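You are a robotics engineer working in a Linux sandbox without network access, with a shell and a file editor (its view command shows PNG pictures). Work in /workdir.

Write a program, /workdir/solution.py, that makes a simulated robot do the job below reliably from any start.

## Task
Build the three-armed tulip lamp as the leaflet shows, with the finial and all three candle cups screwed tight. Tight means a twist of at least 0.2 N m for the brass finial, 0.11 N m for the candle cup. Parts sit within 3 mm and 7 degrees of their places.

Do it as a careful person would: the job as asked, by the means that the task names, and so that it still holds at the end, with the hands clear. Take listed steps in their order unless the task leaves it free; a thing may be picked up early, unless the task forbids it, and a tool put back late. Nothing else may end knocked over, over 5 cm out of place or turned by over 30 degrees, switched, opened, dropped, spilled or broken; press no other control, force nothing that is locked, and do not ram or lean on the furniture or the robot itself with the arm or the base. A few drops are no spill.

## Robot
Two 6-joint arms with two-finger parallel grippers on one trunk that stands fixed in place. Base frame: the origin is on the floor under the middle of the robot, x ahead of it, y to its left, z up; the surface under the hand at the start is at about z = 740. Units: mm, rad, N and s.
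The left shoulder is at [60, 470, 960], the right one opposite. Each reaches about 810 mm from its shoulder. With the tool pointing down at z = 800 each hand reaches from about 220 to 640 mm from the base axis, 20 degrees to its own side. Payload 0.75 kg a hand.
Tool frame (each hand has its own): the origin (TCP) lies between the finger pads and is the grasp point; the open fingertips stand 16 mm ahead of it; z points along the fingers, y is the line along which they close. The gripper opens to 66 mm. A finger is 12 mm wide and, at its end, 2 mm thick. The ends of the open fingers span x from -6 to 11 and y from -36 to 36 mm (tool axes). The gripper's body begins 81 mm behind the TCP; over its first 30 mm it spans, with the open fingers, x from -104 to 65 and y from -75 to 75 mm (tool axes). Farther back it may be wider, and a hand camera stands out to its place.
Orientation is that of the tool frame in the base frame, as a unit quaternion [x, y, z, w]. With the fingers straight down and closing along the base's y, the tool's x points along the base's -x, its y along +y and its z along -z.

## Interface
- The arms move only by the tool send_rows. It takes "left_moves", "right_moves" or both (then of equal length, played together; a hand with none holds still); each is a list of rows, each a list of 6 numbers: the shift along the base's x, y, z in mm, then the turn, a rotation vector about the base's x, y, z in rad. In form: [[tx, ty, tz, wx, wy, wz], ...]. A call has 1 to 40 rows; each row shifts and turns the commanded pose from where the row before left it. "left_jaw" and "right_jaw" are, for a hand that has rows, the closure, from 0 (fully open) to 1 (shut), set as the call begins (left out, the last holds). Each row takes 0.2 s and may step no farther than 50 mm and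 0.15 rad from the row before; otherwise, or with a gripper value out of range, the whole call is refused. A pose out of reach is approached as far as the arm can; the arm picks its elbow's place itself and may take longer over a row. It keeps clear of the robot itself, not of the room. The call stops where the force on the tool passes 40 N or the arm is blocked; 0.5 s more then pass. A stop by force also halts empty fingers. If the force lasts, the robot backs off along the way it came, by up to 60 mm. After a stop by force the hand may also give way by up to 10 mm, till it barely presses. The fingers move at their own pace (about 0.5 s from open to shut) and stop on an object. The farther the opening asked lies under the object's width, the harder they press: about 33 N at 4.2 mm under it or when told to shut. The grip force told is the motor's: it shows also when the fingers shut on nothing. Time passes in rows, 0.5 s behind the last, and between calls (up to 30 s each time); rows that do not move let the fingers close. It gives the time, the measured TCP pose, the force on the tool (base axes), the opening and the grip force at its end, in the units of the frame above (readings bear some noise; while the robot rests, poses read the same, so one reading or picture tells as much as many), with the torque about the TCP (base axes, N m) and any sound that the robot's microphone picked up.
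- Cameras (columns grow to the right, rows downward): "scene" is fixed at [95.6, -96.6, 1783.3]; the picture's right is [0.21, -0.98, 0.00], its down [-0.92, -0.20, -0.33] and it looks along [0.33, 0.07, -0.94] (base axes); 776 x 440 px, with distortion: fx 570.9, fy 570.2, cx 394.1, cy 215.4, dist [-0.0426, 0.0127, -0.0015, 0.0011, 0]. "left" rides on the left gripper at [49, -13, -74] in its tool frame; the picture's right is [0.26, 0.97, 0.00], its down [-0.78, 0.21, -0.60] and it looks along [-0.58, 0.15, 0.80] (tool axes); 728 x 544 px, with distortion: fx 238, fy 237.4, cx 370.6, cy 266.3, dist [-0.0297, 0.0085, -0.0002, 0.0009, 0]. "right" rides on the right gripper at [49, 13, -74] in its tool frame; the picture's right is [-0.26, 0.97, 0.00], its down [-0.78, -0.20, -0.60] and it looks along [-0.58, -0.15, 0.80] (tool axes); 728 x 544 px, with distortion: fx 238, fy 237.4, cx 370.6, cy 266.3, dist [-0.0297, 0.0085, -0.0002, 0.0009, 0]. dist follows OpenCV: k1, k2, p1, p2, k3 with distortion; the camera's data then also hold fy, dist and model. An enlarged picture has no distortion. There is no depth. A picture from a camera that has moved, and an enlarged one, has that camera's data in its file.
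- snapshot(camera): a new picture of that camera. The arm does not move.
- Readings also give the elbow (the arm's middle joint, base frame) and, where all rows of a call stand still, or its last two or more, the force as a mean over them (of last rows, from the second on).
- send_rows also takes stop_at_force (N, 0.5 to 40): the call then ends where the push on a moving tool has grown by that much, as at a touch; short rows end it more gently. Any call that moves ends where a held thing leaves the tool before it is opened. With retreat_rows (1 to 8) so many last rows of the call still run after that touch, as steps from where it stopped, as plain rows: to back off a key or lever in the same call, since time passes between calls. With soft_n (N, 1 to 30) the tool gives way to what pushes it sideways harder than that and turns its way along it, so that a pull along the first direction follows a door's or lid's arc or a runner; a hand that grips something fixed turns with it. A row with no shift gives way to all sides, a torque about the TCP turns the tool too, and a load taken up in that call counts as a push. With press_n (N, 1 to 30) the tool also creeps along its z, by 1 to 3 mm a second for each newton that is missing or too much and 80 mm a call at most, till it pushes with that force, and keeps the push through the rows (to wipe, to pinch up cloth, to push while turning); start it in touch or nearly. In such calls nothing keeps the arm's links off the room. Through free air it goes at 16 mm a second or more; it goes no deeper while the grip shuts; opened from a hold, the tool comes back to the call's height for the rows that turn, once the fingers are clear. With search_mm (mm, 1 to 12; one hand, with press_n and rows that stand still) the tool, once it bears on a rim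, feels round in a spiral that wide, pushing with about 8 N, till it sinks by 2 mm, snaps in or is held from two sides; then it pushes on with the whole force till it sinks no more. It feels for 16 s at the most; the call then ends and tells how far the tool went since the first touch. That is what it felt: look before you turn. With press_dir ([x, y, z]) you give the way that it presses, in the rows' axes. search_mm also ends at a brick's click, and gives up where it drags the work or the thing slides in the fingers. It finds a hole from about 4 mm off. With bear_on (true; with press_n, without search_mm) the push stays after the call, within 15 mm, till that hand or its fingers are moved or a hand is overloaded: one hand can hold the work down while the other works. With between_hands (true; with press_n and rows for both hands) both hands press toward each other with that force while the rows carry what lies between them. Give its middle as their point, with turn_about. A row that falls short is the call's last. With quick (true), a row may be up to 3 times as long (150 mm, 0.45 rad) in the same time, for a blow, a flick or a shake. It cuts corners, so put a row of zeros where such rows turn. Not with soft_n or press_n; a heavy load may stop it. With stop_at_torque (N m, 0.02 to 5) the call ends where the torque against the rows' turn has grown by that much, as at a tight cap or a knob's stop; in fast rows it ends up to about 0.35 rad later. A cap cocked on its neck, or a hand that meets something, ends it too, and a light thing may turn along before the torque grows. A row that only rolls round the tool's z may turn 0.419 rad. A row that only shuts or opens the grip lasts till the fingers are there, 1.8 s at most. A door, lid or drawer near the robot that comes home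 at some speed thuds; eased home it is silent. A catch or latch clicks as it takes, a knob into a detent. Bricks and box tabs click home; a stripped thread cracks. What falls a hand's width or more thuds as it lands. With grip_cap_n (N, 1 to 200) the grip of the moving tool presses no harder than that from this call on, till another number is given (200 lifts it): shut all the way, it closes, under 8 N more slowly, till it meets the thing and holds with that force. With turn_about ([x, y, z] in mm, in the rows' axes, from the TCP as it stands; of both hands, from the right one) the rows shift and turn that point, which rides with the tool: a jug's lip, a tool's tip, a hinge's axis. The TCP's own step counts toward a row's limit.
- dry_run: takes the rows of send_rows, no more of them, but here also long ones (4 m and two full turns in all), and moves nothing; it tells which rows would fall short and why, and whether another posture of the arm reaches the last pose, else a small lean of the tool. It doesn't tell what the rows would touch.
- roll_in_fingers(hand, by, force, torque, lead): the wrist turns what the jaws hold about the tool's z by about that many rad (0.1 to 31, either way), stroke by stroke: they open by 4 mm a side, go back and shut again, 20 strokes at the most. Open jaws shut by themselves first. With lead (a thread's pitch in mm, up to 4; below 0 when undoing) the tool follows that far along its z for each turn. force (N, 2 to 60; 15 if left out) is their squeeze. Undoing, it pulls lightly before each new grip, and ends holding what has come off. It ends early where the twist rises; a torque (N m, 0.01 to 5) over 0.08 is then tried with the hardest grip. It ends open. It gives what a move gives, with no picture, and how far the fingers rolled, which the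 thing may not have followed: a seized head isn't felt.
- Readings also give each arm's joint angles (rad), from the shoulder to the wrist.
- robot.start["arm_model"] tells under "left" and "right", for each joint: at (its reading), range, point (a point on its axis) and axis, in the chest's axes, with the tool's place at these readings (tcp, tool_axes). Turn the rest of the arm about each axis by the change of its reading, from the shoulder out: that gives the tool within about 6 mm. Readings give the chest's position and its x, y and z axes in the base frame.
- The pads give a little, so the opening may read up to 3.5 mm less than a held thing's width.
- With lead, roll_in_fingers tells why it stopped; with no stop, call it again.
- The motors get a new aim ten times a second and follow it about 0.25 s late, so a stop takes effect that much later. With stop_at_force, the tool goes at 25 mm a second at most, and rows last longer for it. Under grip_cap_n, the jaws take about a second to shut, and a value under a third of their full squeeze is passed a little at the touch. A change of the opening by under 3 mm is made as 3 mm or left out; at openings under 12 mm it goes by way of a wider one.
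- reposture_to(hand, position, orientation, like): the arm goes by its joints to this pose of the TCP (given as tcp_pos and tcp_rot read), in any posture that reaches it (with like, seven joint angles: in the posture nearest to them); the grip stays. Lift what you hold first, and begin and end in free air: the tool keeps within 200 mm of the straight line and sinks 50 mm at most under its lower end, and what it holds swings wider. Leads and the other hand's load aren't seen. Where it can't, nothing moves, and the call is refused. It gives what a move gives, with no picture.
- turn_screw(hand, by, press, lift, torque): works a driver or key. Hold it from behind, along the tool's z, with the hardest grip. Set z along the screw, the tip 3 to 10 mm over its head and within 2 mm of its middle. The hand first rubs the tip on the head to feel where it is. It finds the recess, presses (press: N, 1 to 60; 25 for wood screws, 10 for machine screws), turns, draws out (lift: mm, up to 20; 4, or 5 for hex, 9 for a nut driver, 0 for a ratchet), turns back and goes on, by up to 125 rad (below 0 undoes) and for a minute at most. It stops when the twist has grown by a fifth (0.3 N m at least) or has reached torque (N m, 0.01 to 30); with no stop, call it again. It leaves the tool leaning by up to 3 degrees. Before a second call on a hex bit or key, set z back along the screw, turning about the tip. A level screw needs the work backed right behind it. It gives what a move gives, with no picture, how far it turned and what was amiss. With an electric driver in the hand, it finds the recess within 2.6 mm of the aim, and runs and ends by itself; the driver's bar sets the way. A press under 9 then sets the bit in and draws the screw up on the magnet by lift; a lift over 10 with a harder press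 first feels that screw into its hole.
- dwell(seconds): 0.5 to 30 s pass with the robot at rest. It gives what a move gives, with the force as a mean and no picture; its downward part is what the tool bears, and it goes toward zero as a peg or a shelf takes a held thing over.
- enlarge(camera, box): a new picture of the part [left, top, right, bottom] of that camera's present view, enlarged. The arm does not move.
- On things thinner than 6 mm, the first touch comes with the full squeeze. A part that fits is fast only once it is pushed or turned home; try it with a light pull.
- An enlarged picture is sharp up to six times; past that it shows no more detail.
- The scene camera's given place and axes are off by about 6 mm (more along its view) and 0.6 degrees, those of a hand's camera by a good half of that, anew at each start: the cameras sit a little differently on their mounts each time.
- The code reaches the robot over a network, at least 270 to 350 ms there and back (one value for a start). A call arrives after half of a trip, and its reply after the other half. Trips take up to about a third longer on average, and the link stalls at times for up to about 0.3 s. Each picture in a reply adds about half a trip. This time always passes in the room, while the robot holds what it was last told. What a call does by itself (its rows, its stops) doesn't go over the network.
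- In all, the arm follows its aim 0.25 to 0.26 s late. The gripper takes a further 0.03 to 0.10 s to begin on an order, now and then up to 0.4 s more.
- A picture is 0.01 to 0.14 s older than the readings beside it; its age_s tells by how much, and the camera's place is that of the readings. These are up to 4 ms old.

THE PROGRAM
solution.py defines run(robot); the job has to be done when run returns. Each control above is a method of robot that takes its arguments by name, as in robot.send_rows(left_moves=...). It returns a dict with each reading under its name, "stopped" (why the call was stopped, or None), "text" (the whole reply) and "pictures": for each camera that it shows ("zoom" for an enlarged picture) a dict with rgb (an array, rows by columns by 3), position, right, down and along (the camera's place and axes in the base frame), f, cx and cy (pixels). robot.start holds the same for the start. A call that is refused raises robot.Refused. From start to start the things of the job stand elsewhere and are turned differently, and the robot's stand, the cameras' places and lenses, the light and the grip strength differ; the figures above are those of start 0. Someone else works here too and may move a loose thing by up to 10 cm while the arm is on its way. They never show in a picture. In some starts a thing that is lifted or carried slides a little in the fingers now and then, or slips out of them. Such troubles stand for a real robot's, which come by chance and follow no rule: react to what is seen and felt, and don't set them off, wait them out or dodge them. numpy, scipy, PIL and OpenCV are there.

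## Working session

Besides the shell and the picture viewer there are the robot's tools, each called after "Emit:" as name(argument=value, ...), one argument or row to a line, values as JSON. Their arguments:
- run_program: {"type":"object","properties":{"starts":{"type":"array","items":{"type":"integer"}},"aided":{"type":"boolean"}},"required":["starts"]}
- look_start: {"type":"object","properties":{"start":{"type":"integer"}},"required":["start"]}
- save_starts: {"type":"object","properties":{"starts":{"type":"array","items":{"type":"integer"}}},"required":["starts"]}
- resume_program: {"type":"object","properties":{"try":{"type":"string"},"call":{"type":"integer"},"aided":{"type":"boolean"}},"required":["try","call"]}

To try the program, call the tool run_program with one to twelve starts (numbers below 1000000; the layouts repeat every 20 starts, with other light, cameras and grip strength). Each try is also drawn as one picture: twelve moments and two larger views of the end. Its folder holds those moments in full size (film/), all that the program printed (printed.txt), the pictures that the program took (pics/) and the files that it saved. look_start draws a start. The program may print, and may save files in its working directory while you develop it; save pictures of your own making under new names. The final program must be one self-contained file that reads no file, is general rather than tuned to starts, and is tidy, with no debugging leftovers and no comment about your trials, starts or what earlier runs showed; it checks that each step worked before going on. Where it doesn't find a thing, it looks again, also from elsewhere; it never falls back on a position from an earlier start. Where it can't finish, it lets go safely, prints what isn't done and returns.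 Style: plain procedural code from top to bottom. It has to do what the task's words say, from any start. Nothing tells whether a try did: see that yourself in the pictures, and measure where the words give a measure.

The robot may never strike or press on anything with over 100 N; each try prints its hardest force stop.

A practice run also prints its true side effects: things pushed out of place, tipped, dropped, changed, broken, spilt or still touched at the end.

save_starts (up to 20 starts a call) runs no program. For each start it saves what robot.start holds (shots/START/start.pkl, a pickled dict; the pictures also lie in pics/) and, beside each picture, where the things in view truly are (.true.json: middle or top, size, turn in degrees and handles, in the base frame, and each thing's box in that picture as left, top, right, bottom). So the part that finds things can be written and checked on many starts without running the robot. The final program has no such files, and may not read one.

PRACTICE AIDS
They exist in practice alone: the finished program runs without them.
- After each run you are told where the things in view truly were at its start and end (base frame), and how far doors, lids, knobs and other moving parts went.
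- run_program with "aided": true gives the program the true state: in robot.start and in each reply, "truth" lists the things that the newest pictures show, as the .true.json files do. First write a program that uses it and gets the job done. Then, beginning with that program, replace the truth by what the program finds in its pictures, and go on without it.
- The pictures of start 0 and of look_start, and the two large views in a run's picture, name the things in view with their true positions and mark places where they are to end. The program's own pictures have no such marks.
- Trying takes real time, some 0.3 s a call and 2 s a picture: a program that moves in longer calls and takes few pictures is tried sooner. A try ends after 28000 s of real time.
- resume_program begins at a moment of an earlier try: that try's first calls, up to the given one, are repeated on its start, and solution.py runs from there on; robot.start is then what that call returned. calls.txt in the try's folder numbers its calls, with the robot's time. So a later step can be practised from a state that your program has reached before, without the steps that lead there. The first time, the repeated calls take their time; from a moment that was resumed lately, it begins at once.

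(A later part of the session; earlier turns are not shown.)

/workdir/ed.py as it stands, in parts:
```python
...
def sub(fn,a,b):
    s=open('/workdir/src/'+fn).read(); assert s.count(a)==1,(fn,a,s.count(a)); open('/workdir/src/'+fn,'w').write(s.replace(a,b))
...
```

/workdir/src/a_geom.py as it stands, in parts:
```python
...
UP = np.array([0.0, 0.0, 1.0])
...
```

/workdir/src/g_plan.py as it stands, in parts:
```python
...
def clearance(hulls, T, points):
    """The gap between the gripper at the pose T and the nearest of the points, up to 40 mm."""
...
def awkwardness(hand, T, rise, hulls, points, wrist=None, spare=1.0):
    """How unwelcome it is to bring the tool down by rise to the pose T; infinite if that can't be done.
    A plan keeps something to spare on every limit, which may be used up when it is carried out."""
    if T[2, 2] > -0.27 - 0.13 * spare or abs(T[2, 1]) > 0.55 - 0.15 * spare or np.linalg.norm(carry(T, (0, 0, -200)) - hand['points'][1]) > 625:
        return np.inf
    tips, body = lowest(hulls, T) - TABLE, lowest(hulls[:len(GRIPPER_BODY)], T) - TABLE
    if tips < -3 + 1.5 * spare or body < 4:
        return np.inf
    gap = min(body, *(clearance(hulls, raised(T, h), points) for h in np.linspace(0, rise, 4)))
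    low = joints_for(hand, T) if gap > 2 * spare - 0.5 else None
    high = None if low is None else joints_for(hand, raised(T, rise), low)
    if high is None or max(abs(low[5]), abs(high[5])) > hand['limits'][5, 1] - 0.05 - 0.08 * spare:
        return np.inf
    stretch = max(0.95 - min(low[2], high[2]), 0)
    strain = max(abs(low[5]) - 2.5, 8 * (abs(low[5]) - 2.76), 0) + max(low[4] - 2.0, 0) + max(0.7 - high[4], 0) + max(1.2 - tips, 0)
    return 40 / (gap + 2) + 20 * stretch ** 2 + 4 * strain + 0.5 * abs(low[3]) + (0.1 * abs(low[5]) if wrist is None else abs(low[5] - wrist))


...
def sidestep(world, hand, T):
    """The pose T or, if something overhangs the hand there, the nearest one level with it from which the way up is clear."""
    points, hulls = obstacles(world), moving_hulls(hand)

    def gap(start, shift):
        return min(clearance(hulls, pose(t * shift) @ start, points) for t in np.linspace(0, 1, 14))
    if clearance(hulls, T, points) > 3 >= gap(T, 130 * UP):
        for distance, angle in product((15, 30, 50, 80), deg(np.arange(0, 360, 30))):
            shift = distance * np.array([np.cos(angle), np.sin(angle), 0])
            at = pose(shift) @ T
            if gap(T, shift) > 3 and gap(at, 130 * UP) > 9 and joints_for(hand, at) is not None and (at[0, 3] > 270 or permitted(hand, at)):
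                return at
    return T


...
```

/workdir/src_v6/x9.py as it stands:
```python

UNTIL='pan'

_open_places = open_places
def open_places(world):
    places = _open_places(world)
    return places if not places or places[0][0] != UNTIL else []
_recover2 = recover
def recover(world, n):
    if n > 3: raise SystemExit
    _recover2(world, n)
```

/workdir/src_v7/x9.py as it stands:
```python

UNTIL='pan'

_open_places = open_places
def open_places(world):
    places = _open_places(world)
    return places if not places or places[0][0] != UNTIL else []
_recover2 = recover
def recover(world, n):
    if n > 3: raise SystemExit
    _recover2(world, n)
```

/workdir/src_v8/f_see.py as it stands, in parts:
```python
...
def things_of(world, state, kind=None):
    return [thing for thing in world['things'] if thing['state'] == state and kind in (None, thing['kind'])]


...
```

```bash
cd /workdir && sed -n 1,420p src/h_job.py
```

```text
# ---------------------------------------------------------------- looking round

# Where the hands look from: x, y (mirrored for the left hand), z, azimuth and tilt in degrees.
LOOKOUTS = [(360, -200, 960, 50, 0), (300, -330, 960, 0, 0), (480, -260, 990, 0, -10), (480, -460, 990, -20, -10),
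            (300, -400, 960, 110, -10), (330, -480, 960, -40, 0), (330, -100, 960, 60, -10), (470, -150, 990, 20, -10),
            (280, -230, 960, -60, 0), (560, -350, 990, 20, 0), (270, -170, 960, 110, -10)]


def go_to_lookout(world, hand, k):
    x, y, z, yaw, tilt = LOOKOUTS[k]
    mirror = -np.sign(hand['points'][1, 1])
    T = pose((x, mirror * y, z), pointing_down(deg(mirror * yaw), deg(tilt)))
    points, hulls = obstacles(world), moving_hulls(hand)
    while clearance(hulls, T, points) < 25:
        T = raised(T, 20)
    if np.linalg.norm(miss_of(hand, T)) > 15:
        travel(world, hand, within_reach(hand, T, None)[0])


def look_round(world, hand, kinds=tuple(PARTS)):
    """Checks the known things against a whole picture, and looks in it for the missing ones."""
    view = photograph(world, hand)
    review(world, hand, view)
    search(world, hand, view, kinds)


def survey(world, side, kinds, least=0):
    """Looks from one place after the other until no part of these kinds is missing."""
    hand = take_turn(world, side)
    for k in range(len(LOOKOUTS)):
        if k >= least and not any(missing(world, kind) for kind in kinds):
            break
        try:
            go_to_lookout(world, hand, k)
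        except Trouble:
            continue
        look_round(world, hand, kinds)


def find_all(world):
    """Looks for all missing parts, first with the hand on whose side they belong."""
    for choice, side in product((0, 1), world['hands']):
        kinds = [kind for kind in PARTS if missing(world, kind) and sides_for(kind)[choice] == side]
        if kinds:
            survey(world, side, kinds)


# ---------------------------------------------------------------- picking up and putting down

def clear_above(T, thing, gap):
    """The pose T, raised till the fingertips are that far over the top of a thing."""
    return raised(T, cloud_of(thing)[:, 2].max() - lowest(gripper_hulls(66), T) + gap)


def shut_on(hand, kind, grip, squeeze):
    relax(hand)
    set_jaw(hand, 0, squeeze)
    if not grip['least'] < hand['width'] < grip['width'] + 3:
        raise Trouble(f'the fingers have not closed on the {kind}')
    hand['grip'] = grip


def gripping(hand):
    return hand['width'] > 0.7 * hand['grip']['width'] - 2


def check_grip(world, hand):
    """Finds how the held part lies in the fingers now; it may have slid."""
    held, pad = hand['held'], hand['grip']['pad']
    if not gripping(hand):
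        raise Trouble(f"the {held['kind']} has slipped out of the fingers")
    loosen(world, [held], (0.1, 0.05, 0.2, 0.001, 0.003, 0.001), pad)
    for margin, spread, least in ((10, (2, 0.3, 4, 0.03, 0.1, 0.02), 0.3), (30, (5, 0.5, 8, 0.1, 0.3, 0.05), 0.4)):
        view = photograph(world, hand, carry(tool_pose(hand), cloud_of(held)), margin)
        if observe_moved(world, hand, view, held, [held], spread, pad, least):
            break


def reach_for(world, hand, thing, grip, goal=None, rise=0.0):
    """Takes a close look at a thing and shuts the fingers on it in that grip, or in another that suits its goal."""
    kind = thing['kind']
    set_jaw(hand, 66)
    travel(world, hand, vantage(world, hand, clear_above(thing['pose'] @ grip['pose'], thing, 22), [thing]))
    look_round(world, hand)
    if not known(world, thing) or not observe(world, hand, photograph(world, hand, cloud_of(thing)), thing, 0.3):
        raise Trouble(f'the {kind} is no longer where it was')
    set_jaw(hand, opening(grip))
    T = thing['pose'] @ grip['pose']
    if np.isinf(awkwardness(hand, T, 40, moving_hulls(hand), obstacles(world, [thing]))) or not permitted(hand, T):
        grip = choose_grip(world, hand, thing, goal, rise)
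        if grip is None:
            raise Trouble(f'the {kind} cannot be taken as planned')
        set_jaw(hand, opening(grip))
        T = thing['pose'] @ grip['pose']
    T = raised(T, max(TABLE + 1 - lowest(moving_hulls(hand), T), 0))
    travel(world, hand, clear_above(T, thing, 14))
    if opening(grip) < grip['width'] + 11.5:
        close_in(hand, clear_above(T, thing, 3), 1.5, grip['pad'])
    elif -miss_of(hand, T)[2] > 30:
        move(hand, raised(T, 22), 8)
    close_in(hand, T, 1.0, grip['pad'])
    shut_on(hand, kind, grip, grip.get('squeeze', PARTS[kind]['squeeze']))


def pick_up(world, hand, thing, grip, goal, rise):
    """Grips a loose thing, which counts as held from now on."""
    reach_for(world, hand, thing, grip, goal, rise)
    grip, in_hand = hand['grip'], inv(tool_pose(hand)) @ thing['pose']
    in_hand[1, 3] -= carry(in_hand @ grip['pose'], grip['pad'])[1]
    if in_rack(thing):
        thing['state'] = 'rack'
    else:
        forget(world, thing)
    hand['held'] = enter(world, thing['kind'], 'held', in_hand, np.zeros(6))
    loosen(world, [hand['held']], (0.5, 0.25, 0.6, 0.006, 0.008, 0.015), grip['pad'])
    check_grip(world, hand)


def lift(world, hand):
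    """Draws the held part up off the table or out of its rack, but not against the lamp's arms."""
    T, hulls, points = tool_pose(hand), moving_hulls(hand), obstacles(world)
    for height in (10, 20, 32):
        if height > 10 and clearance(hulls, raised(T, height), points[points[:, 2] > TABLE + 88]) < 6:
            break
        move(hand, raised(T, height), 6, free=False)
        if -miss_of(hand, T)[2] < height - 16:
            move(hand, T, 6, free=False)
            raise Trouble(f"the {hand['held']['kind']} is stuck")
    check_grip(world, hand)


def lower(hand, T, entry, end, push):
    """Lowers the tool in short steps over the pose T till it is down to end or held up. The soft arm presses with
    a few newtons before it counts as held up, and harder, by push, once it is well below the entry."""
    height = -miss_of(hand, T)[2]
    while True:
        height -= 5.5
        move(hand, raised(T, height), 4, free=False)
        reached = -miss_of(hand, T)[2]
        firm = push if end + 1 < reached < entry - 5 else 4
        if reached > height + firm or hand['load'] > 10 + firm or reached < end - 4:
            return reached


def draw_off(hand, thing):
    """Opens the fingers and draws them off a part: upward, but first backward if they would catch on it."""
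    set_jaw(hand, opening(hand['grip']))
    if not gets_round(thing, hand['grip'], tool_pose(hand)):
        move(hand, within_reach(hand, tool_pose(hand) @ pose((0, 0, -26)), hand['q'])[0], 6, free=False)
    move(hand, within_reach(hand, clear_above(tool_pose(hand), thing, 14), hand['q'])[0], 10)
    set_jaw(hand, 66)


def part_with(world, hand, state, T, spread, base=None):
    """The held part counts from now on as standing at the pose T."""
    held, hand['held'] = hand['held'], None
    forget(world, held)
    return enter(world, held['kind'], state, T, spread, base)


def leave_standing(world, hand, goal):
    """Lets go of the held part, which rests at about the goal, and looks where it is."""
    kind = hand['held']['kind']
    relax(hand)
    T = pose(np.r_[(tool_pose(hand) @ hand['held']['pose'])[:2, 3], goal[2, 3]], goal[:3, :3])
    for rack in things_of(world, 'rack'):
        if np.linalg.norm(rack['pose'][:3, 3] - T[:3, 3]) < 10:
            forget(world, rack)
    thing = part_with(world, hand, 'loose', T, (2.5, 2.5, *loose_spread(kind, T)[2:]))
    draw_off(hand, thing)
    if fallen(T):
        return look_closer(world, thing)
    travel(world, hand, vantage(world, hand, raised(tool_pose(hand), 15), [thing]))
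    if not observe(world, hand, photograph(world, hand, cloud_of(thing)), thing):
        forget(world, thing)
        raise Trouble(f'the {kind} has not stayed where it was put')
    return thing


def in_the_way(world, kind, xy, margin=0.0):
    """Whether a loose part would be hit there by the foot on its way, or be out of reach under the lamp's arms."""
    site = np.array(world['site'][:2])
    way = [at for foot in things_of(world, 'loose', 'foot') for at in np.linspace(foot['pose'][:2, 3], site, 20)]
    return np.linalg.norm(np.array(way + [site]) - xy, axis=1).min() < PARTS['foot']['radius'] + PARTS[kind]['radius'] + 10 + margin or \
        kind in ('pan', 'cup', 'candle', 'shade') and np.linalg.norm(xy - site) < 155 + margin


def free_spots(world, hand, kind, near):
    """A few places on the table with room all round, in easy reach of this hand and of that which is to fit the part.
    Their x axis points away from this hand's shoulder."""
    points, shoulder, fitter = obstacles(world)[:, :2], hand['points'][1, :2], world['hands'][PARTS[kind]['side']]['points'][1, :2]
    options = []
    for xy in map(np.array, product(np.arange(250, 540, 15), np.arange(*world['span'], 15))):
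        reach = np.linalg.norm(xy - shoulder)
        if reach > 260 and not in_the_way(world, kind, xy, 20):
            room = np.linalg.norm(points - xy, axis=1).min() - PARTS[kind]['radius']
            far = np.linalg.norm(xy - fitter)
            strain = 0.3 * max(reach - 460, 0) + max(0.3 * (far - 520), far - 590, 0) + 0.03 * np.linalg.norm(xy - near[:2])
            options += [(min(room, 90) - strain, *xy, np.arctan2(*(xy - shoulder)[::-1]))] * bool(room > 15)
    spots = []
    for _, x, y, bearing in sorted(options, reverse=True):
        if len(spots) < 4 and all(np.linalg.norm(spot[:2, 3] - (x, y)) > 70 for spot in spots):
            spots.append(upright(x, y, 0, bearing))
    return spots


def resting_places(world, hand, kind, near):
    """The poses in which a part may be put down, the most upright first. An arm stands only in its rack, either way round."""
    spots = free_spots(world, hand, kind, near)
    if kind != 'arm':
        return [spot @ resting(kind, R) for R in [np.eye(3)] + PARTS[kind]['falls'] for spot in spots]
    slots = [rack['pose'] for rack in things_of(world, 'rack', kind) if not rack.get('missed') and vacant(world, kind, rack['pose'])]
    return [slot @ upright(0, 0, 0, yaw) for yaw in (0, np.pi) for slot in slots] + \
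        [spot @ upright(0, 0, 0, yaw) @ resting(kind, R) for spot in spots for yaw in deg(np.arange(0, 360, 30)) for R in PARTS[kind]['falls']]


def put_down(world, hand, places):
    """Lowers the held part to the first of these places that it can be brought to, and lets go of it.
    One that meets the table too early a second time has slid in the fingers, and is let go where it rests."""
    held = hand['held']
    spin, goal = next(((spin, goal) for goal in places if (spin := best_spin(world, hand, goal, 45)) is not None), (None, None))
    if goal is None:
        raise Trouble(f"there is no place to put the {held['kind']} down")
    travel(world, hand, raised(goal @ spin @ inv(held['pose']), 42))
    check_grip(world, hand)
    T = goal @ spin @ inv(held['pose'])
    close_in(hand, raised(T, 22), 1.0, hand['grip']['pad'])
    slots = [rack for rack in things_of(world, 'rack', held['kind']) if np.linalg.norm(rack['pose'][:3, 3] - goal[:3, 3]) < 10]
    if lower(hand, T, 19, 0, 4) > 10 and (slots or not held.get('missed')):
        (slots + [held])[0]['missed'] = True
        raise Trouble(f"the {held['kind']} does not come to rest")
    return leave_standing(world, hand, goal @ spin)


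def look_closer(world, thing):
    """Makes sure from close by how a fallen part lies, and which way round; gives it as it is known then."""
    kind, middle = thing['kind'], middle_of(thing)
    hand = take_turn(world, min(world['hands'], key=lambda side: np.linalg.norm(middle - world['hands'][side]['points'][1])))
    travel(world, hand, viewpoint(world, hand, thing))
    view, way = photograph(world, hand), unit(carry(inv(camera_pose(hand)), middle))
    forget(world, thing)
    candidates = [(1, kind, upright(*middle, yaw) @ pose(-middle) @ thing['pose']) for yaw in (0, np.pi)]
    found = confirm(world, hand, view, candidates + [guess for stance in stances(world, kind) for guess in guesses(world, hand, view, kind, stance, way)])
    if found is None:
        raise Trouble(f'the {kind} is no longer where it was')
    found['tries'] = thing.get('tries', 0)
    return found


def rearrange(world, thing, seat=None):
    """Moves a loose part to a free place within reach, with either hand, and rights it as far as one move can; None if
    that can't be done. An arm that stays on its side is laid so that it can be taken to its seat, or else by the other hand."""
    kind, hands, T = thing['kind'], world['hands'], thing['pose']
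    for hand in hands.values():
        park(world, hand)
    options = [(hands[side], goal) for side in sides_for(kind) if choose_grip(world, hands[side], thing)
               for goal in resting_places(world, hands[side], kind, middle_of(thing))
               if lean_of(goal) < 0.4 + fallen(T) * max(lean_of(T), 1.5) and (kind != 'arm' or goal[2, 1] * T[2, 1] > -0.5)]
    options.sort(key=lambda option: round(lean_of(option[1]), 1))
    for aim, (hand, goal) in product([seat, None] if kind == 'arm' else [None], options):
        takers = [other for other in hands.values() if aim is not None or other is not hand]
        if kind == 'arm' and fallen(goal) and not any(choose_grip(world, other, dict(thing, pose=goal), aim, 60) for other in takers):
            continue
        grip = choose_grip(world, hand, thing, goal, 50)
        if grip:
            pick_up(world, take_turn(world, hand['side']), thing, grip, goal, 50)
            lift(world, hand)
            return put_down(world, hand, [goal] + resting_places(world, hand, kind, goal[:3, 3]))
    return None


def any_grips(thing):
    """Ways for the open fingers to stand astride a fallen thing, however it lies, but not where it tapers and would be squeezed out."""
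    cloud, middle, pad = cloud_of(thing), middle_of(thing), np.array([3.5, 0, 9])
    for at, yaw, tilt in product([middle, *cloud[::len(cloud) // 12]], deg(np.arange(0, 360, 20)), deg([0, 30, -30, 55, -55])):
        T = pose(at, pointing_down(yaw, tilt)) @ pose(-pad)
        T = raised(T, max(TABLE + 2, middle[2] - 8) - lowest(gripper_hulls(66), T))
        X = carry(inv(T), cloud) - pad
        x, y, _ = X[(abs(X[:, 0]) < 14) & (abs(X[:, 1]) < 36) & (X[:, 2] < 8)].T
        fore, aft = y[abs(x - 6) < 3], y[abs(x + 6) < 3]
        if min(len(fore), len(aft)) > 2 and np.ptp(y) < 55 and abs(np.ptp(fore) - np.ptp(aft)) < 5:
            yield dict(pose=inv(thing['pose']) @ T @ pose((0, (y.min() + y.max()) / 2, 0)), pad=pad, width=4 * np.ceil(np.ptp(y) / 4 + 1),
                       least=4, squeeze=6, cost=0.1 * (np.linalg.norm(at - middle) + np.ptp(y)))


def way_out(hand, thing, grip, points):
    """The shift over the table that gives a thing in this grip the most room; None if it can't be shifted."""
    cloud, best = cloud_of(thing), (0, None)
    low = cKDTree(points[points[:, 2] < cloud[:, 2].max() + 8])
    for angle in deg(np.arange(0, 360, 20)):
        for shift in np.outer(np.arange(15, 130, 15), (np.cos(angle), np.sin(angle), 0)):
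            room, T = low.query(cloud + shift)[0].min(), pose(shift) @ thing['pose'] @ grip['pose']
            if room < min(low.query(cloud)[0].min(), 4) or np.isinf(awkwardness(hand, T, 40, gripper_hulls(opening(grip)), points, spare=0.5)):
                break
            best = max(best, (min(room, 70) - 0.2 * max(300 - T[0, 3], T[0, 3] - 450, 0), shift), key=lambda option: option[0])
    return best[1]


def drag(world, thing):
    """Drags a fallen part that can't be picked up as it lies into the open, and gives it as it lies then; None if it can't."""
    points = obstacles(world, [thing])
    options = [(grip['cost'] + awkwardness(hand, T, 60, gripper_hulls(opening(grip)), points), hand, grip, T)
               for grip in any_grips(thing) if gets_round(thing, grip, T := thing['pose'] @ grip['pose']) for hand in world['hands'].values()]
    for cost, hand, grip, T in sorted(options, key=lambda option: option[0])[:50]:
        shift = way_out(hand, thing, grip, points) if np.isfinite(cost) and permitted(hand, pose((-3, 0, 0)) @ T) else None
        if shift is not None:
            reach_for(world, take_turn(world, hand['side']), thing, grip)
            move(hand, pose(shift + 2 * UP) @ tool_pose(hand), 5, free=False)
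            relax(hand)
            thing['pose'] = pose(shift) @ thing['pose']
            draw_off(hand, thing)
            return look_closer(world, thing)
    return None


def make_room(world, thing):
    """Moves the nearest loose part away from one that no hand can get at, and gives the latter."""
    gaps = [(np.linalg.norm(middle_of(other) - middle_of(thing)), other) for other in things_of(world, 'loose')
            if other is not thing and other['kind'] != 'arm']
    for gap, other in sorted(gaps, key=lambda option: option[0]):
        if gap < 150 and rearrange(world, other):
            return look_closer(world, thing) if fallen(thing['pose']) else thing
    raise Trouble(f"there is no way to take the {thing['kind']}")


# ---------------------------------------------------------------- building

# In the leaflet's order: the part that carries a part, its seat there, the parts that show where that is, and its play.
SEATS = {'bead': ('foot', (0, 0, 60), ('foot',), (0.4, 0.4, 0.2, 0.002, 0.002, 0.001)),
         'hub': ('foot', (0, 0, 88), ('foot', 'bead'), (0.4, 0.4, 0.2, 0.003, 0.003, 0.04)),
         'finial': ('foot', (0, 0, 120), ('hub', 'foot'), (0.2, 0.2, 0.4, 0.002, 0.002, 0.001)),
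         'arm': ('hub', (24, 0, 20), ('hub',), (0.5, 0.5, 0.3, 0.015, 0.015, 0.025)),
         'pan': ('arm', (71, 0, 21), ('arm',), (0.4, 0.4, 0.3, 0.004, 0.004, 0.001)),
         'cup': ('arm', (71, 0, 24), ('pan', 'arm'), (0.2, 0.2, 0.4, 0.003, 0.003, 0.001)),
         'candle': ('cup', (0, 0, 16), ('cup', 'pan'), (0.5, 0.5, 1.0, 0.02, 0.02, 0.001)),
         'shade': ('cup', (0, 0, 16), ('cup', 'pan', 'candle'), (0.8, 0.8, 0.5, 0.01, 0.01, 0.001))}


def built(world, kind, branch=0):
    """The part of this kind on that branch of the lamp, or on its stem; None if there is none yet."""
    return next((thing for thing in things_of(world, 'built', kind) if PARTS[kind]['count'] == 1 or thing['branch'] == branch), None)


def seat_of(world, kind, branch):
    base, at = SEATS[kind][:2]
    return built(world, base, branch)['pose'] @ upright(0, 0, 0, branch * deg(120) if kind == 'arm' else 0) @ pose(at)


def seated(world, kind, branch, T):
    """The pose in its seat that a part takes from the pose T nearby."""
    seat, period = seat_of(world, kind, branch), PARTS[kind]['period'] or 0.001
    return seat @ upright(0, 0, 0, period * np.rint(yaw_of(inv(seat) @ T) / period))


def marks_of(world, kind, branch):
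    return [built(world, mark, branch) for mark in SEATS[kind][2]]


def with_riders(world, thing):
    """A part of the lamp and, if it is an arm, all that it carries."""
    riders = [built(world, kind, thing['branch']) for kind in ('pan', 'cup', 'candle', 'shade') if thing['kind'] == 'arm']
    return [thing] + [rider for rider in riders if rider]


def off_seat(world, kind, branch, T):
    """How far the pose T is beside and above a seat."""
    x, y, z = (inv(seat_of(world, kind, branch)) @ T)[:3, 3]
    return np.hypot(x, y), z


def open_places(world):
    """The places of the lamp that are not finished, in the leaflet's order."""
    return [(kind, branch) for kind in PARTS for branch in range(PARTS[kind]['count'])
            if not (built(world, kind, branch) or {}).get('sound')]


def look_at_lamp(world, hand, marks, fresh=None, least=0.3):
    """Takes a close look at these parts of the lamp, which may have been nudged as a whole, and at a fresh part,
    which may not sit where it should. Tells whether any of the marks is seen, and whether the fresh part is."""
    points = np.vstack([cloud_of(thing) for thing in marks + [fresh] * bool(fresh)])
    view = photograph(world, hand, points[points[:, 2] > min(points[:, 2].max() - 75, marks[0]['pose'][2, 3] + 60)])
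    seen, lamp, axis = False, things_of(world, 'built'), built(world, 'foot')['pose'][:3, 3]
    for thing in marks:
        if seen:
            observe(world, hand, view, thing)
        else:
            seen = any(observe_moved(world, hand, view, thing, lamp, (2.5, 2.5, 0, 0, 0, spin), axis)
                       for spin in [0.04] + [0.45] * (thing['kind'] == 'hub'))
    if fresh is None:
        return seen, False
    return seen, observe_moved(world, hand, view, fresh, with_riders(world, fresh), (0.7, 0.7, 4, 0.05, 0.05, 0.02), fresh['pose'][:3, 3], least)


def inspect(world, hand, thing, least=0.3):
    """Looks at a part of the lamp and notes whether it sits in its place; tells whether it is seen at all."""
    kind, branch = thing['kind'], thing['branch']
    marks = marks_of(world, kind, branch)
    for near in [True] * bool(np.linalg.norm(middle_of(thing) - tool_pose(hand)[:3, 3]) < 100) + [False]:
        travel(world, hand, vantage(world, hand, raised(tool_pose(hand), 5), [thing]) if near else viewpoint(world, hand, thing, marks[:1]))
        if look_at_lamp(world, hand, marks, thing, least)[1]:
            beside, above = off_seat(world, kind, branch, thing['pose'])
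            thing['sound'] = beside < 2.5 and above < 2 and thing.get('tight', not PARTS[kind]['thread'])
            return True
    return False


def find_lamp(world, hand):
    """Finds the lamp again after it may have been pushed or turned, and checks that its arms are still home."""
    foot, hub, arms, lamp = built(world, 'foot'), built(world, 'hub'), things_of(world, 'built', 'arm'), things_of(world, 'built')
    travel(world, hand, viewpoint(world, hand, hub or foot))
    view = photograph(world, hand)
    for shift in (12, 45):
        if observe_moved(world, hand, view, foot, lamp, (shift, shift, 0, 0, 0, 0.05), foot['pose'][:3, 3]):
            break
    if hub:
        observe_moved(world, hand, view, hub, lamp, (0, 0, 0, 0, 0, 0.2 if arms else 0.45), foot['pose'][:3, 3])
    for arm in arms:
        inspect(world, hand, arm)
```

```bash
cd /workdir && sed -n 420,820p src/h_job.py
```

```text
        inspect(world, hand, arm)


def press_in(world, hand, branch, T):
    """Lowers the held part toward its seat, at which the tool has the pose T; tells whether it can be left there."""
    kind, part = hand['held']['kind'], PARTS[hand['held']['kind']]
    lower(hand, T, part['entry'], part['thread'], part['push'])
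    check_grip(world, hand)
    beside, above = off_seat(world, kind, branch, tool_pose(hand) @ hand['held']['pose'])
    return beside < 5 and -6 < above < (0.6 * part['entry'] + 0.4 * part['thread'] if part['push'] > 5 or part['thread'] else 2.5)


def insert(world, hand, branch):
    """Brings the held part into its seat (a screw: onto the start of its thread, with the wrist wound back)."""
    held = hand['held']
    kind, part = held['kind'], PARTS[held['kind']]
    entry, marks = part['entry'], marks_of(world, kind, branch)
    spin = best_spin(world, hand, seat_of(world, kind, branch), entry + 21, -2.4 if part['thread'] else None)
    if spin is None:
        raise Trouble(f'the {kind} is held so that it cannot be put in its place')
    for _ in range(5):
        travel(world, hand, vantage(world, hand, raised(seat_of(world, kind, branch) @ spin @ inv(held['pose']), entry + 22), marks))
        check_grip(world, hand)
        if not look_at_lamp(world, hand, marks)[0]:
            raise Trouble(f'the place for the {kind} is not seen')
        T = seat_of(world, kind, branch) @ spin @ inv(held['pose'])
        travel(world, hand, within_reach(hand, raised(T, entry + 24), None)[0])
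        close_in(hand, raised(T, entry + 2.5), 0.8, carry(held['pose'], (0, 0, part['cloud'][:, 2].min())))
        if press_in(world, hand, branch, T):
            return
        move(hand, raised(T, entry + 12), 8, free=False)
    raise Trouble(f'the {kind} does not go into its place')


def leave_on_lamp(world, hand, branch):
    """Stops pressing; the held part now belongs to the lamp."""
    kind, at = hand['held']['kind'], tool_pose(hand) @ hand['held']['pose']
    above = off_seat(world, kind, branch, at)[1]
    T = raised(seated(world, kind, branch, at), PARTS[kind]['thread'] or above * (above > 2.5))
    relax(hand)
    thing = part_with(world, hand, 'built', T, SEATS[kind][3], built(world, SEATS[kind][0], branch))
    thing['branch'] = branch
    loosen(world, things_of(world, 'built'), (0.5, 0.5, 0, 0, 0, 0.008), built(world, 'foot')['pose'][:3, 3])
    return thing


def screw_grip(hand, thing, wrist):
    """The pose in which the tool holds a screw from straight above, with the wrist's last joint at that angle."""
    T = thing['pose'] @ PARTS[thing['kind']]['grips'][0]['pose']
    T = T @ upright(0, 0, 0, yaw_of(inv(T) @ tool_pose(hand)) - hand['q'][5])
    q = joints_for(hand, T, hand['q'] * (1, 1, 1, 1, 1, 0))
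    return T @ upright(0, 0, 0, wrist - (0 if q is None else q[5]))


def take_again(world, hand, thing, wrist, squeeze, deeper=0.0):
    """Opens the fingers, winds the wrist back to that angle and grips the screw anew, that much deeper than usual."""
    kind, grip = thing['kind'], PARTS[thing['kind']]['grips'][0]
    off = difference(screw_grip(hand, thing, hand['q'][5]), tool_pose(hand))
    set_jaw(hand, opening(grip))
    if np.linalg.norm(off[:3]) < 15 and np.linalg.norm(off[3:5]) < 0.08:
        move(hand, raised(tool_pose(hand), 8), 8, free=False)
        roll(hand, wrist - hand['q'][5], 2)
    else:
        back_off(world, hand)
        travel(world, hand, clear_above(screw_grip(hand, thing, wrist), thing, 10))
    if not any(look_at_lamp(world, hand, marks_of(world, kind, thing['branch']), thing)):
        raise Trouble(f'the {kind} is not where it was')
    T = raised(screw_grip(hand, thing, hand['q'][5]), -deeper)
    close_in(hand, T, 1.8)
    shut_on(hand, kind, grip, squeeze)
    return T


def wring(hand, T, wanted):
    """Turns the gripped screw in small steps while bearing down on it, so that the lamp stays put, till it takes
    the wanted twist or the fingers have long been slipping. Gives the twist that it took, beyond the wrist's own friction."""
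    move(hand, raised(T, -10), 5, free=False)
    felt = [0.0, 0.0]
    while len(felt) < 26 and np.mean(felt[-2:]) < wanted:
        roll(hand, 0.03 if felt[-1] < wanted else 0.005, 2)
        felt.append(hand['twist'] - 0.035)
    roll(hand, -felt[-1] / 10)
    relax(hand, 2)
    return max(np.mean(felt[-2:]), np.mean(sorted(felt)[-4:]))


def height_of(world, thing):
    return off_seat(world, thing['kind'], thing['branch'], thing['pose'])[1]


def tighten(world, hand, thing):
    """Tightens a screw with the hardest grip; tells whether it is down on its seat and took well more than the needed twist."""
    needed, twist = PARTS[thing['kind']]['tight'], 0.0
    wanted = 1.5 * needed + 0.03
    for deeper in GRIP_DEPTHS[thing['kind']]:
        if twist < wanted:
            T = take_again(world, hand, thing, -1.0, 200, deeper)
            if height_of(world, thing) > 2.5:
                return False
            twist = max(twist, wring(hand, T, wanted))
    return twist > needed + 0.045


def stroke(world, hand, thing, slowly):
    """Turns a screw with a light grip; tells whether it ran freely all the way."""
    span = 1.9 if slowly else 2.7
    take_again(world, hand, thing, -span, 15 if slowly else 12)
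    relax(hand, 4)
    start = hand['q'][5]
    ran = roll(hand, min(span - start, 2 * span), pace=0.1 if slowly else 0.4, stop_at_torque=0.07)
    thing['pose'] = raised(thing['pose'], -(hand['q'][5] - start) / (2 * np.pi))
    loosen(world, [thing], (0, 0, 0.3, 0, 0, 0), thing['pose'][:3, 3])
    return ran


def align_hub(world, hand, finial):
    """The hub is loose on the stem till the finial is tight. If it has turned too far, takes it by a socket and turns it back."""
    hub = built(world, 'hub')
    angle = wrap(world['site'][2] - yaw_of(hub['pose']), deg(120))
    if not -0.2 < angle < 0.3:
        draw_off(hand, finial)
        grip = choose_grip(world, hand, hub)
        if grip:
            reach_for(world, hand, hub, grip)
            for _ in range(4):
                hub['pose'] = hub['pose'] @ upright(0, 0, 0, angle / 4)
                move(hand, hub['pose'] @ hand['grip']['pose'], 6, free=False)
            relax(hand)
            draw_off(hand, hub)
            find_lamp(world, hand)


def screw(world, hand, thing):
    """Runs a part down its thread, stroke by stroke and the last ones slowly, and tightens it."""
    for _ in range(18):
        if thing['kind'] == 'finial' and height_of(world, thing) < 2.5:
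            align_hub(world, hand, thing)
        ran = stroke(world, hand, thing, height_of(world, thing) < 1.5)
        if (not ran or height_of(world, thing) < -1.2) and tighten(world, hand, thing):
            thing['tight'] = True
            return
    raise Trouble(f"the {thing['kind']} does not get tight")


def press_home(world, hand, thing):
    """Grips a part that has stuck above its seat and pushes it down."""
    kind, grip = thing['kind'], choose_grip(world, hand, thing)
    if grip is None:
        raise Trouble(f'the {kind} cannot be reached to press it home')
    reach_for(world, hand, thing, grip)
    seat = seated(world, kind, thing['branch'], thing['pose'])
    lower(hand, seat @ hand['grip']['pose'], np.inf, 0, PARTS[kind]['push'])
    relax(hand)
    shift, stack = seat @ inv(thing['pose']), with_riders(world, thing)
    for other in stack:
        other['pose'] = shift @ other['pose']
    loosen(world, stack, SEATS[kind][3], seat[:3, 3])
    draw_off(hand, thing)


def fetch(world, kind, seat):
    """Lifts a loose part of this kind for its seat, after moving it to a better place if need be; gives the hand.
    It takes first one that has not been tried yet, stands upright, is clear of the robot and near the seat."""
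    loose, rise = things_of(world, 'loose', kind), PARTS[kind]['entry'] + 25
    if not loose:
        raise Trouble(f'no {kind} is found')
    thing = min(loose, key=lambda thing: (thing.get('tries', 0), fallen(thing['pose']), middle_of(thing)[0] < 240,
                                          np.linalg.norm(middle_of(thing) - seat[:3, 3])))
    thing['tries'] = thing.get('tries', 0) + 1
    if fallen(thing['pose']):
        thing = look_closer(world, thing)
    for _ in range(5):
        for side in sides_for(kind) if kind == 'arm' or not fallen(thing['pose']) else ():
            hand = take_turn(world, side)
            grip = choose_grip(world, hand, thing, seat, rise)
            if grip:
                pick_up(world, hand, thing, grip, seat, rise)
                lift(world, hand)
                return hand
        thing = rearrange(world, thing, seat) or fallen(thing['pose']) and drag(world, thing) or make_room(world, thing)
    raise Trouble(f'the {kind} cannot be brought to the lamp')


def mount(world, kind, branch):
    """Fits a part to the lamp, going on from wherever an earlier attempt has left it."""
    part, thing = PARTS[kind], built(world, kind, branch)
    hand = next((hand for hand in world['hands'].values() if hand['held']), None)
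    fresh = thing is None
    if fresh:
        hand = take_turn(world, hand['side']) if hand else fetch(world, kind, seat_of(world, kind, branch))
        insert(world, hand, branch)
        thing = leave_on_lamp(world, hand, branch)
        if not part['thread'] or hand['side'] != part['side']:
            draw_off(hand, thing)
    if part['thread'] or not fresh:
        hand = take_turn(world, part['side'])
    for attempt in range(3):
        if part['thread'] and (attempt or not thing.get('tight')):
            screw(world, hand, thing)
            draw_off(hand, thing)
        elif attempt:
            press_home(world, hand, thing)
        if not inspect(world, hand, thing):
            if len(with_riders(world, thing)) == 1 and not thing.get('tight'):
                forget(world, thing)
            raise Trouble(f'the {kind} is not seen in its place')
        if thing['sound']:
            look_round(world, hand)
            if kind == 'cup':
                inspect(world, hand, built(world, 'arm', branch))
            elif kind == 'finial' or not open_places(world):
                find_lamp(world, hand)
            return
    raise Trouble(f'the {kind} does not sit in its place')


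def choose_site(world):
    """Where the lamp is to stand, and the direction of its first arm, so that both hands reach all its studs."""
    fixed = np.vstack([cloud_of(thing) for thing in things_of(world, 'loose', 'arm')] + [carry(T, P) for P, T in racks(world)])
    left, right = (world['hands'][side]['points'][1, :2] for side in ('left', 'right'))
    options = []
    for x, y, yaw in product((265, 280, 295), np.arange(-140, 20, 5), deg(np.arange(15, 100, 5))):
        around = yaw + deg([0, 120, 240])
        studs = (x, y) + 95 * np.c_[np.cos(around), np.sin(around)]
        far_left, far_right = (np.linalg.norm(studs - shoulder, axis=1).max() for shoulder in (left, right))
        cramped = np.linalg.norm(fixed[:, :2] - (x, y), axis=1).min() < PARTS['foot']['radius'] + 16
        options.append((cramped, far_left + 5 * max(far_right - 550, 0), (x, y, yaw)))
    return min(options)[2]


def take_stock(world):
    """Calibrates the hands' cameras, finds all parts and the leaflet, and chooses the lamp's site."""
    for side in ('left', 'right'):
        hand, views = take_turn(world, side), []
        for k in (1, 0):
            go_to_lookout(world, hand, k)
            views.append(photograph(world, hand))
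        find_mount(hand, views)
        survey(world, side, [kind for kind in PARTS if PARTS[kind]['side'] == side], 5)
        for k in (6, 0, 4, 7):
            if not world['leaflet']:
                go_to_lookout(world, hand, k)
                world['leaflet'] = find_leaflet(photograph(world, hand), camera_pose(hand))
    find_all(world)
    if missing(world, 'foot') or not racks(world):
        raise Trouble('the foot or the racks are not found')
    across = [middle_of(thing)[1] for thing in world['things']]
    world['span'], world['site'] = (min(across), max(across) + 10), choose_site(world)


def place_foot(world):
    """Clears the site and slides the heavy foot there, taking some of its weight."""
    if missing(world, 'foot'):
        raise Trouble('the foot is not found')
    for thing in things_of(world, 'loose'):
        if thing['kind'] != 'foot' and known(world, thing) and not in_rack(thing) and in_the_way(world, thing['kind'], middle_of(thing)[:2]):
            if not rearrange(world, thing):
                raise Trouble(f"the {thing['kind']} cannot be moved out of the foot's way")
    hand, (x, y, yaw) = take_turn(world, 'right'), world['site']
    foot, goal = next(iter(things_of(world, 'loose', 'foot')), None), upright(x, y, TABLE, yaw)
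    grip = foot and choose_grip(world, hand, foot, goal, 80)
    if not grip:
        raise Trouble('there is no way to take the foot')
    pick_up(world, hand, foot, grip, goal, 80)
    spin = best_spin(world, hand, goal, 60)
    if spin is None:
        raise Trouble('the foot is held so that it cannot be put in its place')
    slide_to(hand, goal @ spin @ inv(hand['held']['pose']))
    check_grip(world, hand)
    leave_standing(world, hand, goal).update(state='built', branch=0, sound=True)


def slide_to(hand, T):
    """Slides what the tool grips over the table, taking some of its weight."""
    move(hand, raised(tool_pose(hand), 7), 4, free=False)
    move(hand, raised(T, 7), 8, free=False)
    move(hand, T, 4, free=False)


def astray(world):
    """The shift that would bring the lamp back to its site."""
    return np.r_[world['site'][:2] - built(world, 'foot')['pose'][:2, 3], 0]


def shift_lamp(world):
    """Slides the lamp by its tight finial back to where both hands reach it."""
    hand, finial = take_turn(world, 'right'), built(world, 'finial')
    world['shifts'] += 1
    T = take_again(world, hand, finial, 0, 200)
    slide_to(hand, pose(astray(world)) @ T)
    relax(hand)
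    for thing in things_of(world, 'built'):
        thing['pose'] = pose(-miss_of(hand, T) * (1, 1, 0)) @ thing['pose']
    draw_off(hand, finial)
    find_lamp(world, hand)


def next_step(world):
    """Does the next step; of three like ones, that farthest from the hand, so that the others are not in its way."""
    kind, holding = open_places(world)[0][0], things_of(world, 'held')
    if world['site'] is None:
        take_stock(world)
    elif kind == 'foot':
        place_foot(world)
    elif kind in ('arm', 'pan', 'cup', 'candle') and world['shifts'] < 3 and np.linalg.norm(astray(world)) > 22 and not holding:
        shift_lamp(world)
    else:
        shoulder = world['hands'][PARTS[kind]['side']]['points'][1]
        branches = [branch for other, branch in open_places(world) if other == kind and not (holding and built(world, kind, branch))]
        mount(world, kind, max(branches, key=lambda k: np.linalg.norm(seat_of(world, kind, k)[:3, 3] - shoulder)))


# ---------------------------------------------------------------- when something has gone wrong

def free_hand(world, hand, keep_arm=False):
    """Gets a hand clear of everything and has it put down what it still holds."""
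    held = hand['held']
    if held:
        set_jaw(hand, 0, PARTS[held['kind']]['squeeze'])
        if not gripping(hand):
            forget(world, held)
            hand['held'] = None
        elif held['kind'] == 'foot':
            leave_standing(world, hand, resting('foot'))
    if not hand['held'] and hand['width'] < 63:
        relax(hand)
        set_jaw(hand, min(hand['width'] + 12, 66))
    back_off(world, hand)
    if not hand['held']:
        set_jaw(hand, 66)
    elif not (keep_arm and held['kind'] == 'arm'):
        kind, at = held['kind'], tool_pose(hand) @ held['pose']
        as_held = [spot @ resting(kind, at[:3, :3]) for spot in free_spots(world, hand, kind, at[:3, 3])]
        put_down(world, hand, resting_places(world, hand, kind, at[:3, 3]) + as_held)


def find_in_place(world, hand):
    """Looks whether the missing part that is next to be fitted has dropped into a seat."""
    kind = open_places(world)[0][0]
    for branch in range(PARTS[kind]['count']):
        if kind in SEATS and missing(world, kind) and not built(world, kind, branch):
            T = raised(seat_of(world, kind, branch), PARTS[kind]['thread'])
            thing = enter(world, kind, 'built', T, SEATS[kind][3], built(world, SEATS[kind][0], branch))
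            thing['branch'] = branch
            if not inspect(world, hand, thing, 0.45):
                forget(world, thing)


def recover(world, failures):
    """Frees the hands after a step that went wrong, and finds out where things are now.
    A part that has been tried twice in vain is looked for anew."""
    hand = world['hands'][world['turn']]
    free_hand(world, hand, keep_arm=failures == 1)
    for thing in things_of(world, 'loose'):
        if thing.get('tries', 0) > 1:
            forget(world, thing)
    look_round(world, hand)
    if built(world, 'foot'):
        find_lamp(world, hand)
    if not hand['held']:
        find_all(world)
        if open_places(world):
            find_in_place(world, take_turn(world, sides_for(open_places(world)[0][0])[0]))


def withdraw(world):
    """Leaves the hands empty and clear of everything."""
    for hand in world['hands'].values():
        for _ in range(3):
            try:
                free_hand(world, hand)
                park(world, hand)
                break
            except (Trouble, ValueError, hand['robot'].Refused) as trouble:
                print(trouble)


def build(world):
    """Does one step after the other; after a step that went wrong it finds out how things stand and goes on."""
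    failures, steps = 0, 0
    while open_places(world) and failures < 7 and steps < 70:
        steps += 1
        try:
            if failures:
                recover(world, failures)
            if open_places(world):
                next_step(world)
            failures = 0
        except (Trouble, ValueError, world['hands']['left']['robot'].Refused) as trouble:
            print(f'{trouble}; looking again')
            failures += 1


def run(robot):
    world = new_world(robot)
    build(world)
    withdraw(world)
    left = [kind for kind, _ in open_places(world)]
    print('Not done: ' + ', '.join(left) if left else 'The lamp is built.')
```

```bash
cd /workdir && cat ksim.py t_k.py; cat src/x9.py; cat mkres.py
```

```text
# kinematic simulation of the planner with perfect perception
import rp,sys,time,copy
from t_arm import *
class R:
    class Refused(Exception): pass
S=dict(world=None,gaps=[],log=[])
def follow(hand,path,free=True,rest=1):
    w=S['world']; who=sys._getframe(2).f_code.co_name if sys._getframe(1).f_code.co_name=='move' else sys._getframe(1).f_code.co_name
    near=S.get('target')
    pts=obstacles(w,[near] if near is not None and known(w,near) and who in('close_in','reach_for','draw_off','drag') else [])
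    hulls=moving_hulls(hand)
    if who not in('lower',) and not (hand['held'] and who in('lift','close_in','slide_to') ):
        g=min(clearance(hulls,tool_pose(hand,q),pts) for q in path); S['gaps'].append((round(g,1),who))
    elif who=='lift':
        g=min(clearance(hulls,tool_pose(hand,q),pts[pts[:,2]>815]) for q in path); S['gaps'].append((round(g,1),who))
    hand['q']=path[-1]
def shut_on(hand,kind,grip,squeeze): hand['width']=grip['width']; hand['grip']=grip
def set_jaw(hand,width,squeeze=200):
    if width or not hand['held']: hand['width']=width
def lower(hand,T,entry,end,push): rp.move(hand,raised(T,end),4); return end
def screw(world,hand,thing): thing['pose']=raised(thing['pose'],-PARTS[thing['kind']]['thread']); thing['tight']=True; S['target']=thing
def look_closer(world,thing):
    middle=middle_of(thing); hand=take_turn(world,min(world['hands'],key=lambda s:np.linalg.norm(middle-world['hands'][s]['points'][1])))
    rp.travel(world,hand,viewpoint(world,hand,thing)); return thing
def traced(name):
    fn=getattr(rp,name)
    def w(*a,**k):
        r=fn(*a,**k)
        if name!='sidestep' or r is not a[2]: S['log'].append(name+('' if r is not None else '-'))
        return r
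    return w
_rf=rp.reach_for; _do=rp.draw_off
def reach_for(world,hand,thing,*a): S['target']=thing; return _rf(world,hand,thing,*a)
def draw_off(hand,thing): S['target']=thing; return _do(hand,thing)
nop=lambda *a,**k:None; yes=lambda *a,**k:True
def permitted(hand,T): return lowest(gripper_hulls(66),T)>840 or min(carry(T,P)[:,0].min() for P,_ in gripper_hulls(66) if carry(T,P)[:,2].min()<850)>178
rp.__dict__.update(follow=follow,shut_on=shut_on,set_jaw=set_jaw,lower=lower,screw=screw,look_closer=look_closer,relax=nop,check_grip=nop,look_round=nop,photograph=nop,
   observe=yes,observe_moved=yes,permitted=permitted,look_at_lamp=lambda *a,**k:(True,True),find_all=nop,find_in_place=nop,visible=lambda *a,**k:1.0,reach_for=reach_for,draw_off=draw_off,print=lambda *a:S['log'].append('!'+str(a[0])[:44]))
for n in('sidestep','rearrange','drag','make_room'): setattr(rp,n,traced(n))
def attempt(w,kind):
    S.update(world=w,gaps=[],log=[],target=None); n=len(open_places(w))
    for h in w['hands'].values(): h['robot']=R
    for failures in range(4):
        try:
            if failures:
                h=w['hands'][w['turn']]; rp.free_hand(w,h,failures==1)
            rp.next_step(w)
            if len(open_places(w))<n: return True
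        except Trouble as t: S['log'].append('!'+str(t)[:50])
    return False
BEFORE={'bead':'done_foot','hub':'done_bead','finial':'done_hub','pan':'done_arm','cup':'done_pan','shade':'done_candle'}
def trial(seed,near_lamp=True,kinds=('pan','cup','shade','pan','cup','bead','hub','finial')):
    rng=np.random.default_rng(seed); run=(36,int(rng.integers(40,50))) if rng.random()<0.5 else (40,int(rng.choice([50,51,52,53,54,55,56,57,59])))
    kind=kinds[seed%len(kinds)]; w=state(run,BEFORE[kind]); foot=built(w,'foot')['pose'][:2,3]
    t=rng.choice(things_of(w,'loose',kind)); tree=cKDTree(obstacles(w,[t])); m0=middle_of(t)
    for _ in range(1500):
        a=rng.uniform(0,2*np.pi); u=np.array([np.cos(a),np.sin(a),0])
        sh=np.r_[foot-m0[:2],0]+u*(68+PARTS[kind]['radius']+rng.uniform(5,40)) if near_lamp else u*rng.uniform(30,100)
        new=dict(t,pose=pose(sh)@t['pose']); m=middle_of(new)
        if m[0]<200 or np.linalg.norm(sh)>220 or np.linalg.norm(m[:2]-foot)<68+PARTS[kind]['radius']+5: continue
        gap=tree.query(cloud_of(new)[::3])[0].min()
        if gap>8 and (near_lamp or gap<30 or m[0]>620 or m[0]<220 or m[1]<-590): break
    else: return None
    for o in things_of(w,'loose',kind): o['tries']=9
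    t['pose']=new['pose']; t['tries']=-9; t0=time.time()
    ok=attempt(w,kind); g=min(S['gaps'],default=(99,''))
    return seed,run,kind,m[:2].round(),'foot %.0f gap %.0f'%(np.linalg.norm(m[:2]-foot),gap),ok,g,S['log'],round(time.time()-t0)
if __name__=='__main__':
    from multiprocessing import Pool
    cv2.setNumThreads(0)
    a,b,near=map(int,sys.argv[1:4])
    with Pool(os.cpu_count()) as p: res=[r for r in p.starmap(trial,[(s,near) for s in range(a,b)],1) if r]
    for r in res:
        if not r[5] or r[6][0]<2 or any(l[0]=='!' for l in r[7]): print(*r)
    import collections
    print(len(res),'ok',sum(r[5] for r in res),collections.Counter(r[2] for r in res),collections.Counter(l for r in res for l in set(r[7]) if l[0]!='!'))
from ksim import *
f=rp.follow
def g(hand,path,*a):
    n=len(S['gaps']); fr=sys._getframe(1); who=[]
    while fr and len(who)<4: who.append(fr.f_code.co_name); fr=fr.f_back
    pts=obstacles(S['world'],[S['target']] if S['target'] is not None and known(S['world'],S['target']) else []); hulls=moving_hulls(hand)
    gs=[clearance(hulls,tool_pose(hand,q),pts) for q in path]
    hand['q']=path[-1]; T=tool_pose(hand); print('  ',who,T[:3,3].round(),T[:3,2].round(2),'%.1f'%min(gs), hand['width'])
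rp.follow=g
for s in map(int,sys.argv[2:]): print(trial(s,int(sys.argv[1])))

UNTIL='arm'

_open_places = open_places
def open_places(world):
    places = _open_places(world)
    return places if not places or places[0][0] != UNTIL else []
# usage: mkres.py RUN START TAG [extra.py]  -> builds solution.py with the state embedded; prints the call number
import sys,glob,pickle,base64,os
from tools import rundir
d=rundir((int(sys.argv[1]),int(sys.argv[2])))
f=sorted(glob.glob(d+'/state_*%s*.pkl'%sys.argv[3]))[-1]
n=int(os.path.basename(f).split('_')[1])
open('src/resume_state.py','w').write('\n_TAG = %r'%os.path.basename(f)[:-4]+'\n_RESUME = %r\n'%base64.b64encode(pickle.dumps((n,pickle.load(open(f,'rb'))))).decode()+(open('src/'+sys.argv[4]).read() if len(sys.argv)>4 else ''))
os.system('./build.sh resume_state.py')
print(f,n); os.system('grep -n "" %s/calls.txt | sed -n "%d,%dp" | cut -c1-120'%(d,n-1,n+2))
```

```bash
cd /workdir && python3 - <<'E'
from ed import *
sub('src/g_plan.py',"for h in np.linspace(0, rise, 4)))","for h in np.linspace(0, rise, 7)))")
sub('src/g_plan.py',"""    if clearance(hulls, T, points) > 3 >= gap(T, 130 * UP):""","""    least = min(clearance(hulls, T, points) - 1, 3)
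    if least > max(gap(T, 130 * UP), 0):""")
sub('src/g_plan.py',"if gap(T, shift) > 3 and gap(at","if gap(T, shift) > least and gap(at")
sub('ksim.py',"    t=rng.choice(things_of(w,'loose',kind));","    if not things_of(w,'loose',kind): return None\n    t=rng.choice(things_of(w,'loose',kind));")
E
cat ed.py; ./build.sh; head -20 rp.py; nproc
```

```text
import re
def sub(fn,a,b):
    s=open('/workdir/src/'+fn).read(); assert s.count(a)==1,(fn,a,s.count(a)); open('/workdir/src/'+fn,'w').write(s.replace(a,b))
def func(fn,name,text):
    """replace top-level function `name` by text"""
    s=open('/workdir/src/'+fn).read()
    m=re.search(r'^def '+name+r'\(.*?(?=\n\n\n|\n*\Z)',s,re.S|re.M); assert m,(fn,name)
    new=s[:m.start()]+text.strip('\n')+s[m.end():]
    open('/workdir/src/'+fn,'w').write(new.replace('\n\n\n\n\n\n','\n\n\n'))
2374 solution.py
# offline replay of fits
from tools import *
from dev import loadpic
import sys,functools
exec(''.join(open('/workdir/src/'+n+'.py').read() for n in ('a_geom','b_shapes','c_fit','d_parts','e_arm','f_see','g_plan','h_job')))
@functools.lru_cache(None)
def fits(run):
    L={}
    with open(rundir(run)+'/fits.pkl','rb') as f:
        while True:
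            try: e=pickle.load(f);e['run']=run;L[e['no']]=e
            except EOFError: break
    return L
@functools.lru_cache(None)
def names(run): return sorted([os.path.basename(f)[:-4] for f in pics(run) if not os.path.basename(f).startswith('000_')],key=lambda n:int(n.split('_')[0]))
def viewof(e): return view_of(loadpic(e['run'],names(e['run'])[e['index']-1]),e['gains'])
def othersof(e): return scenery(*e['scene'])
def refit(e,v=None,doubt=None):
    p=PARTS[e['kind']];return best_fit(v or viewof(e),p['items'],p['middle'],e['expected'],e['doubt'] if doubt is None else doubt,othersof(e))
def fmt(v): return '('+' '.join('%.2f'%x for x in v[:3])+')('+' '.join('%.0f'%(x*1000) for x in v[3:])+')'
2Traceback (most recent call last):
  File "<stdin>", line 2, in <module>
  File "/workdir/ed.py", line 3, in sub
    s=open('/workdir/src/'+fn).read(); assert s.count(a)==1,(fn,a,s.count(a)); open('/workdir/src/'+fn,'w').write(s.replace(a,b))
      ~~~~^^^^^^^^^^^^^^^^^^^^
FileNotFoundError: [Errno 2] No such file or directory: '/workdir/src/src/g_plan.py'
```

```bash
cd /workdir && python3 - <<'E'
from ed import *
sub('g_plan.py',"for h in np.linspace(0, rise, 4)))","for h in np.linspace(0, rise, 7)))")
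sub('g_plan.py',"""    if clearance(hulls, T, points) > 3 >= gap(T, 130 * UP):""","""    least = min(clearance(hulls, T, points) - 1, 3)
    if least > max(gap(T, 130 * UP), 0):""")
sub('g_plan.py',"if gap(T, shift) > 3 and gap(at","if gap(T, shift) > least and gap(at")
sub('../ksim.py',"    t=rng.choice(things_of(w,'loose',kind));","    if not things_of(w,'loose',kind): return None\n    t=rng.choice(things_of(w,'loose',kind));")
E
./build.sh; export OMP_NUM_THREADS=1; time python3 ksim.py 0 96 1 2>&1 | tail -12 | cut -c1-300
```

```text
2375 solution.py
32 (36, 48) pan [370.  -9.] foot 108 gap 13 True (np.float64(1.5), 'close_in') ['sidestep'] 10
54 ok 54 Counter({'pan': 20, 'cup': 14, 'bead': 12, 'hub': 5, 'shade': 3}) Counter({'sidestep': 6})
real	2m53.101s
user	5m39.841s
sys	0m0.194s
```

```bash
cd /workdir && export OMP_NUM_THREADS=1; time python3 ksim.py 0 96 0 2>&1 | tail -12 | cut -c1-300
```

```text
94 (36, 49) hub [ 245. -406.] foot 374 gap 20 True (np.float64(1.6), 'close_in') [] 2
95 ok 95 Counter({'pan': 24, 'cup': 24, 'bead': 12, 'hub': 12, 'finial': 12, 'shade': 11}) Counter({'sidestep': 1, 'rearrange-': 1, 'make_room': 1, 'rearrange': 1})
real	3m27.839s
user	6m45.335s
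sys	0m0.173s
```

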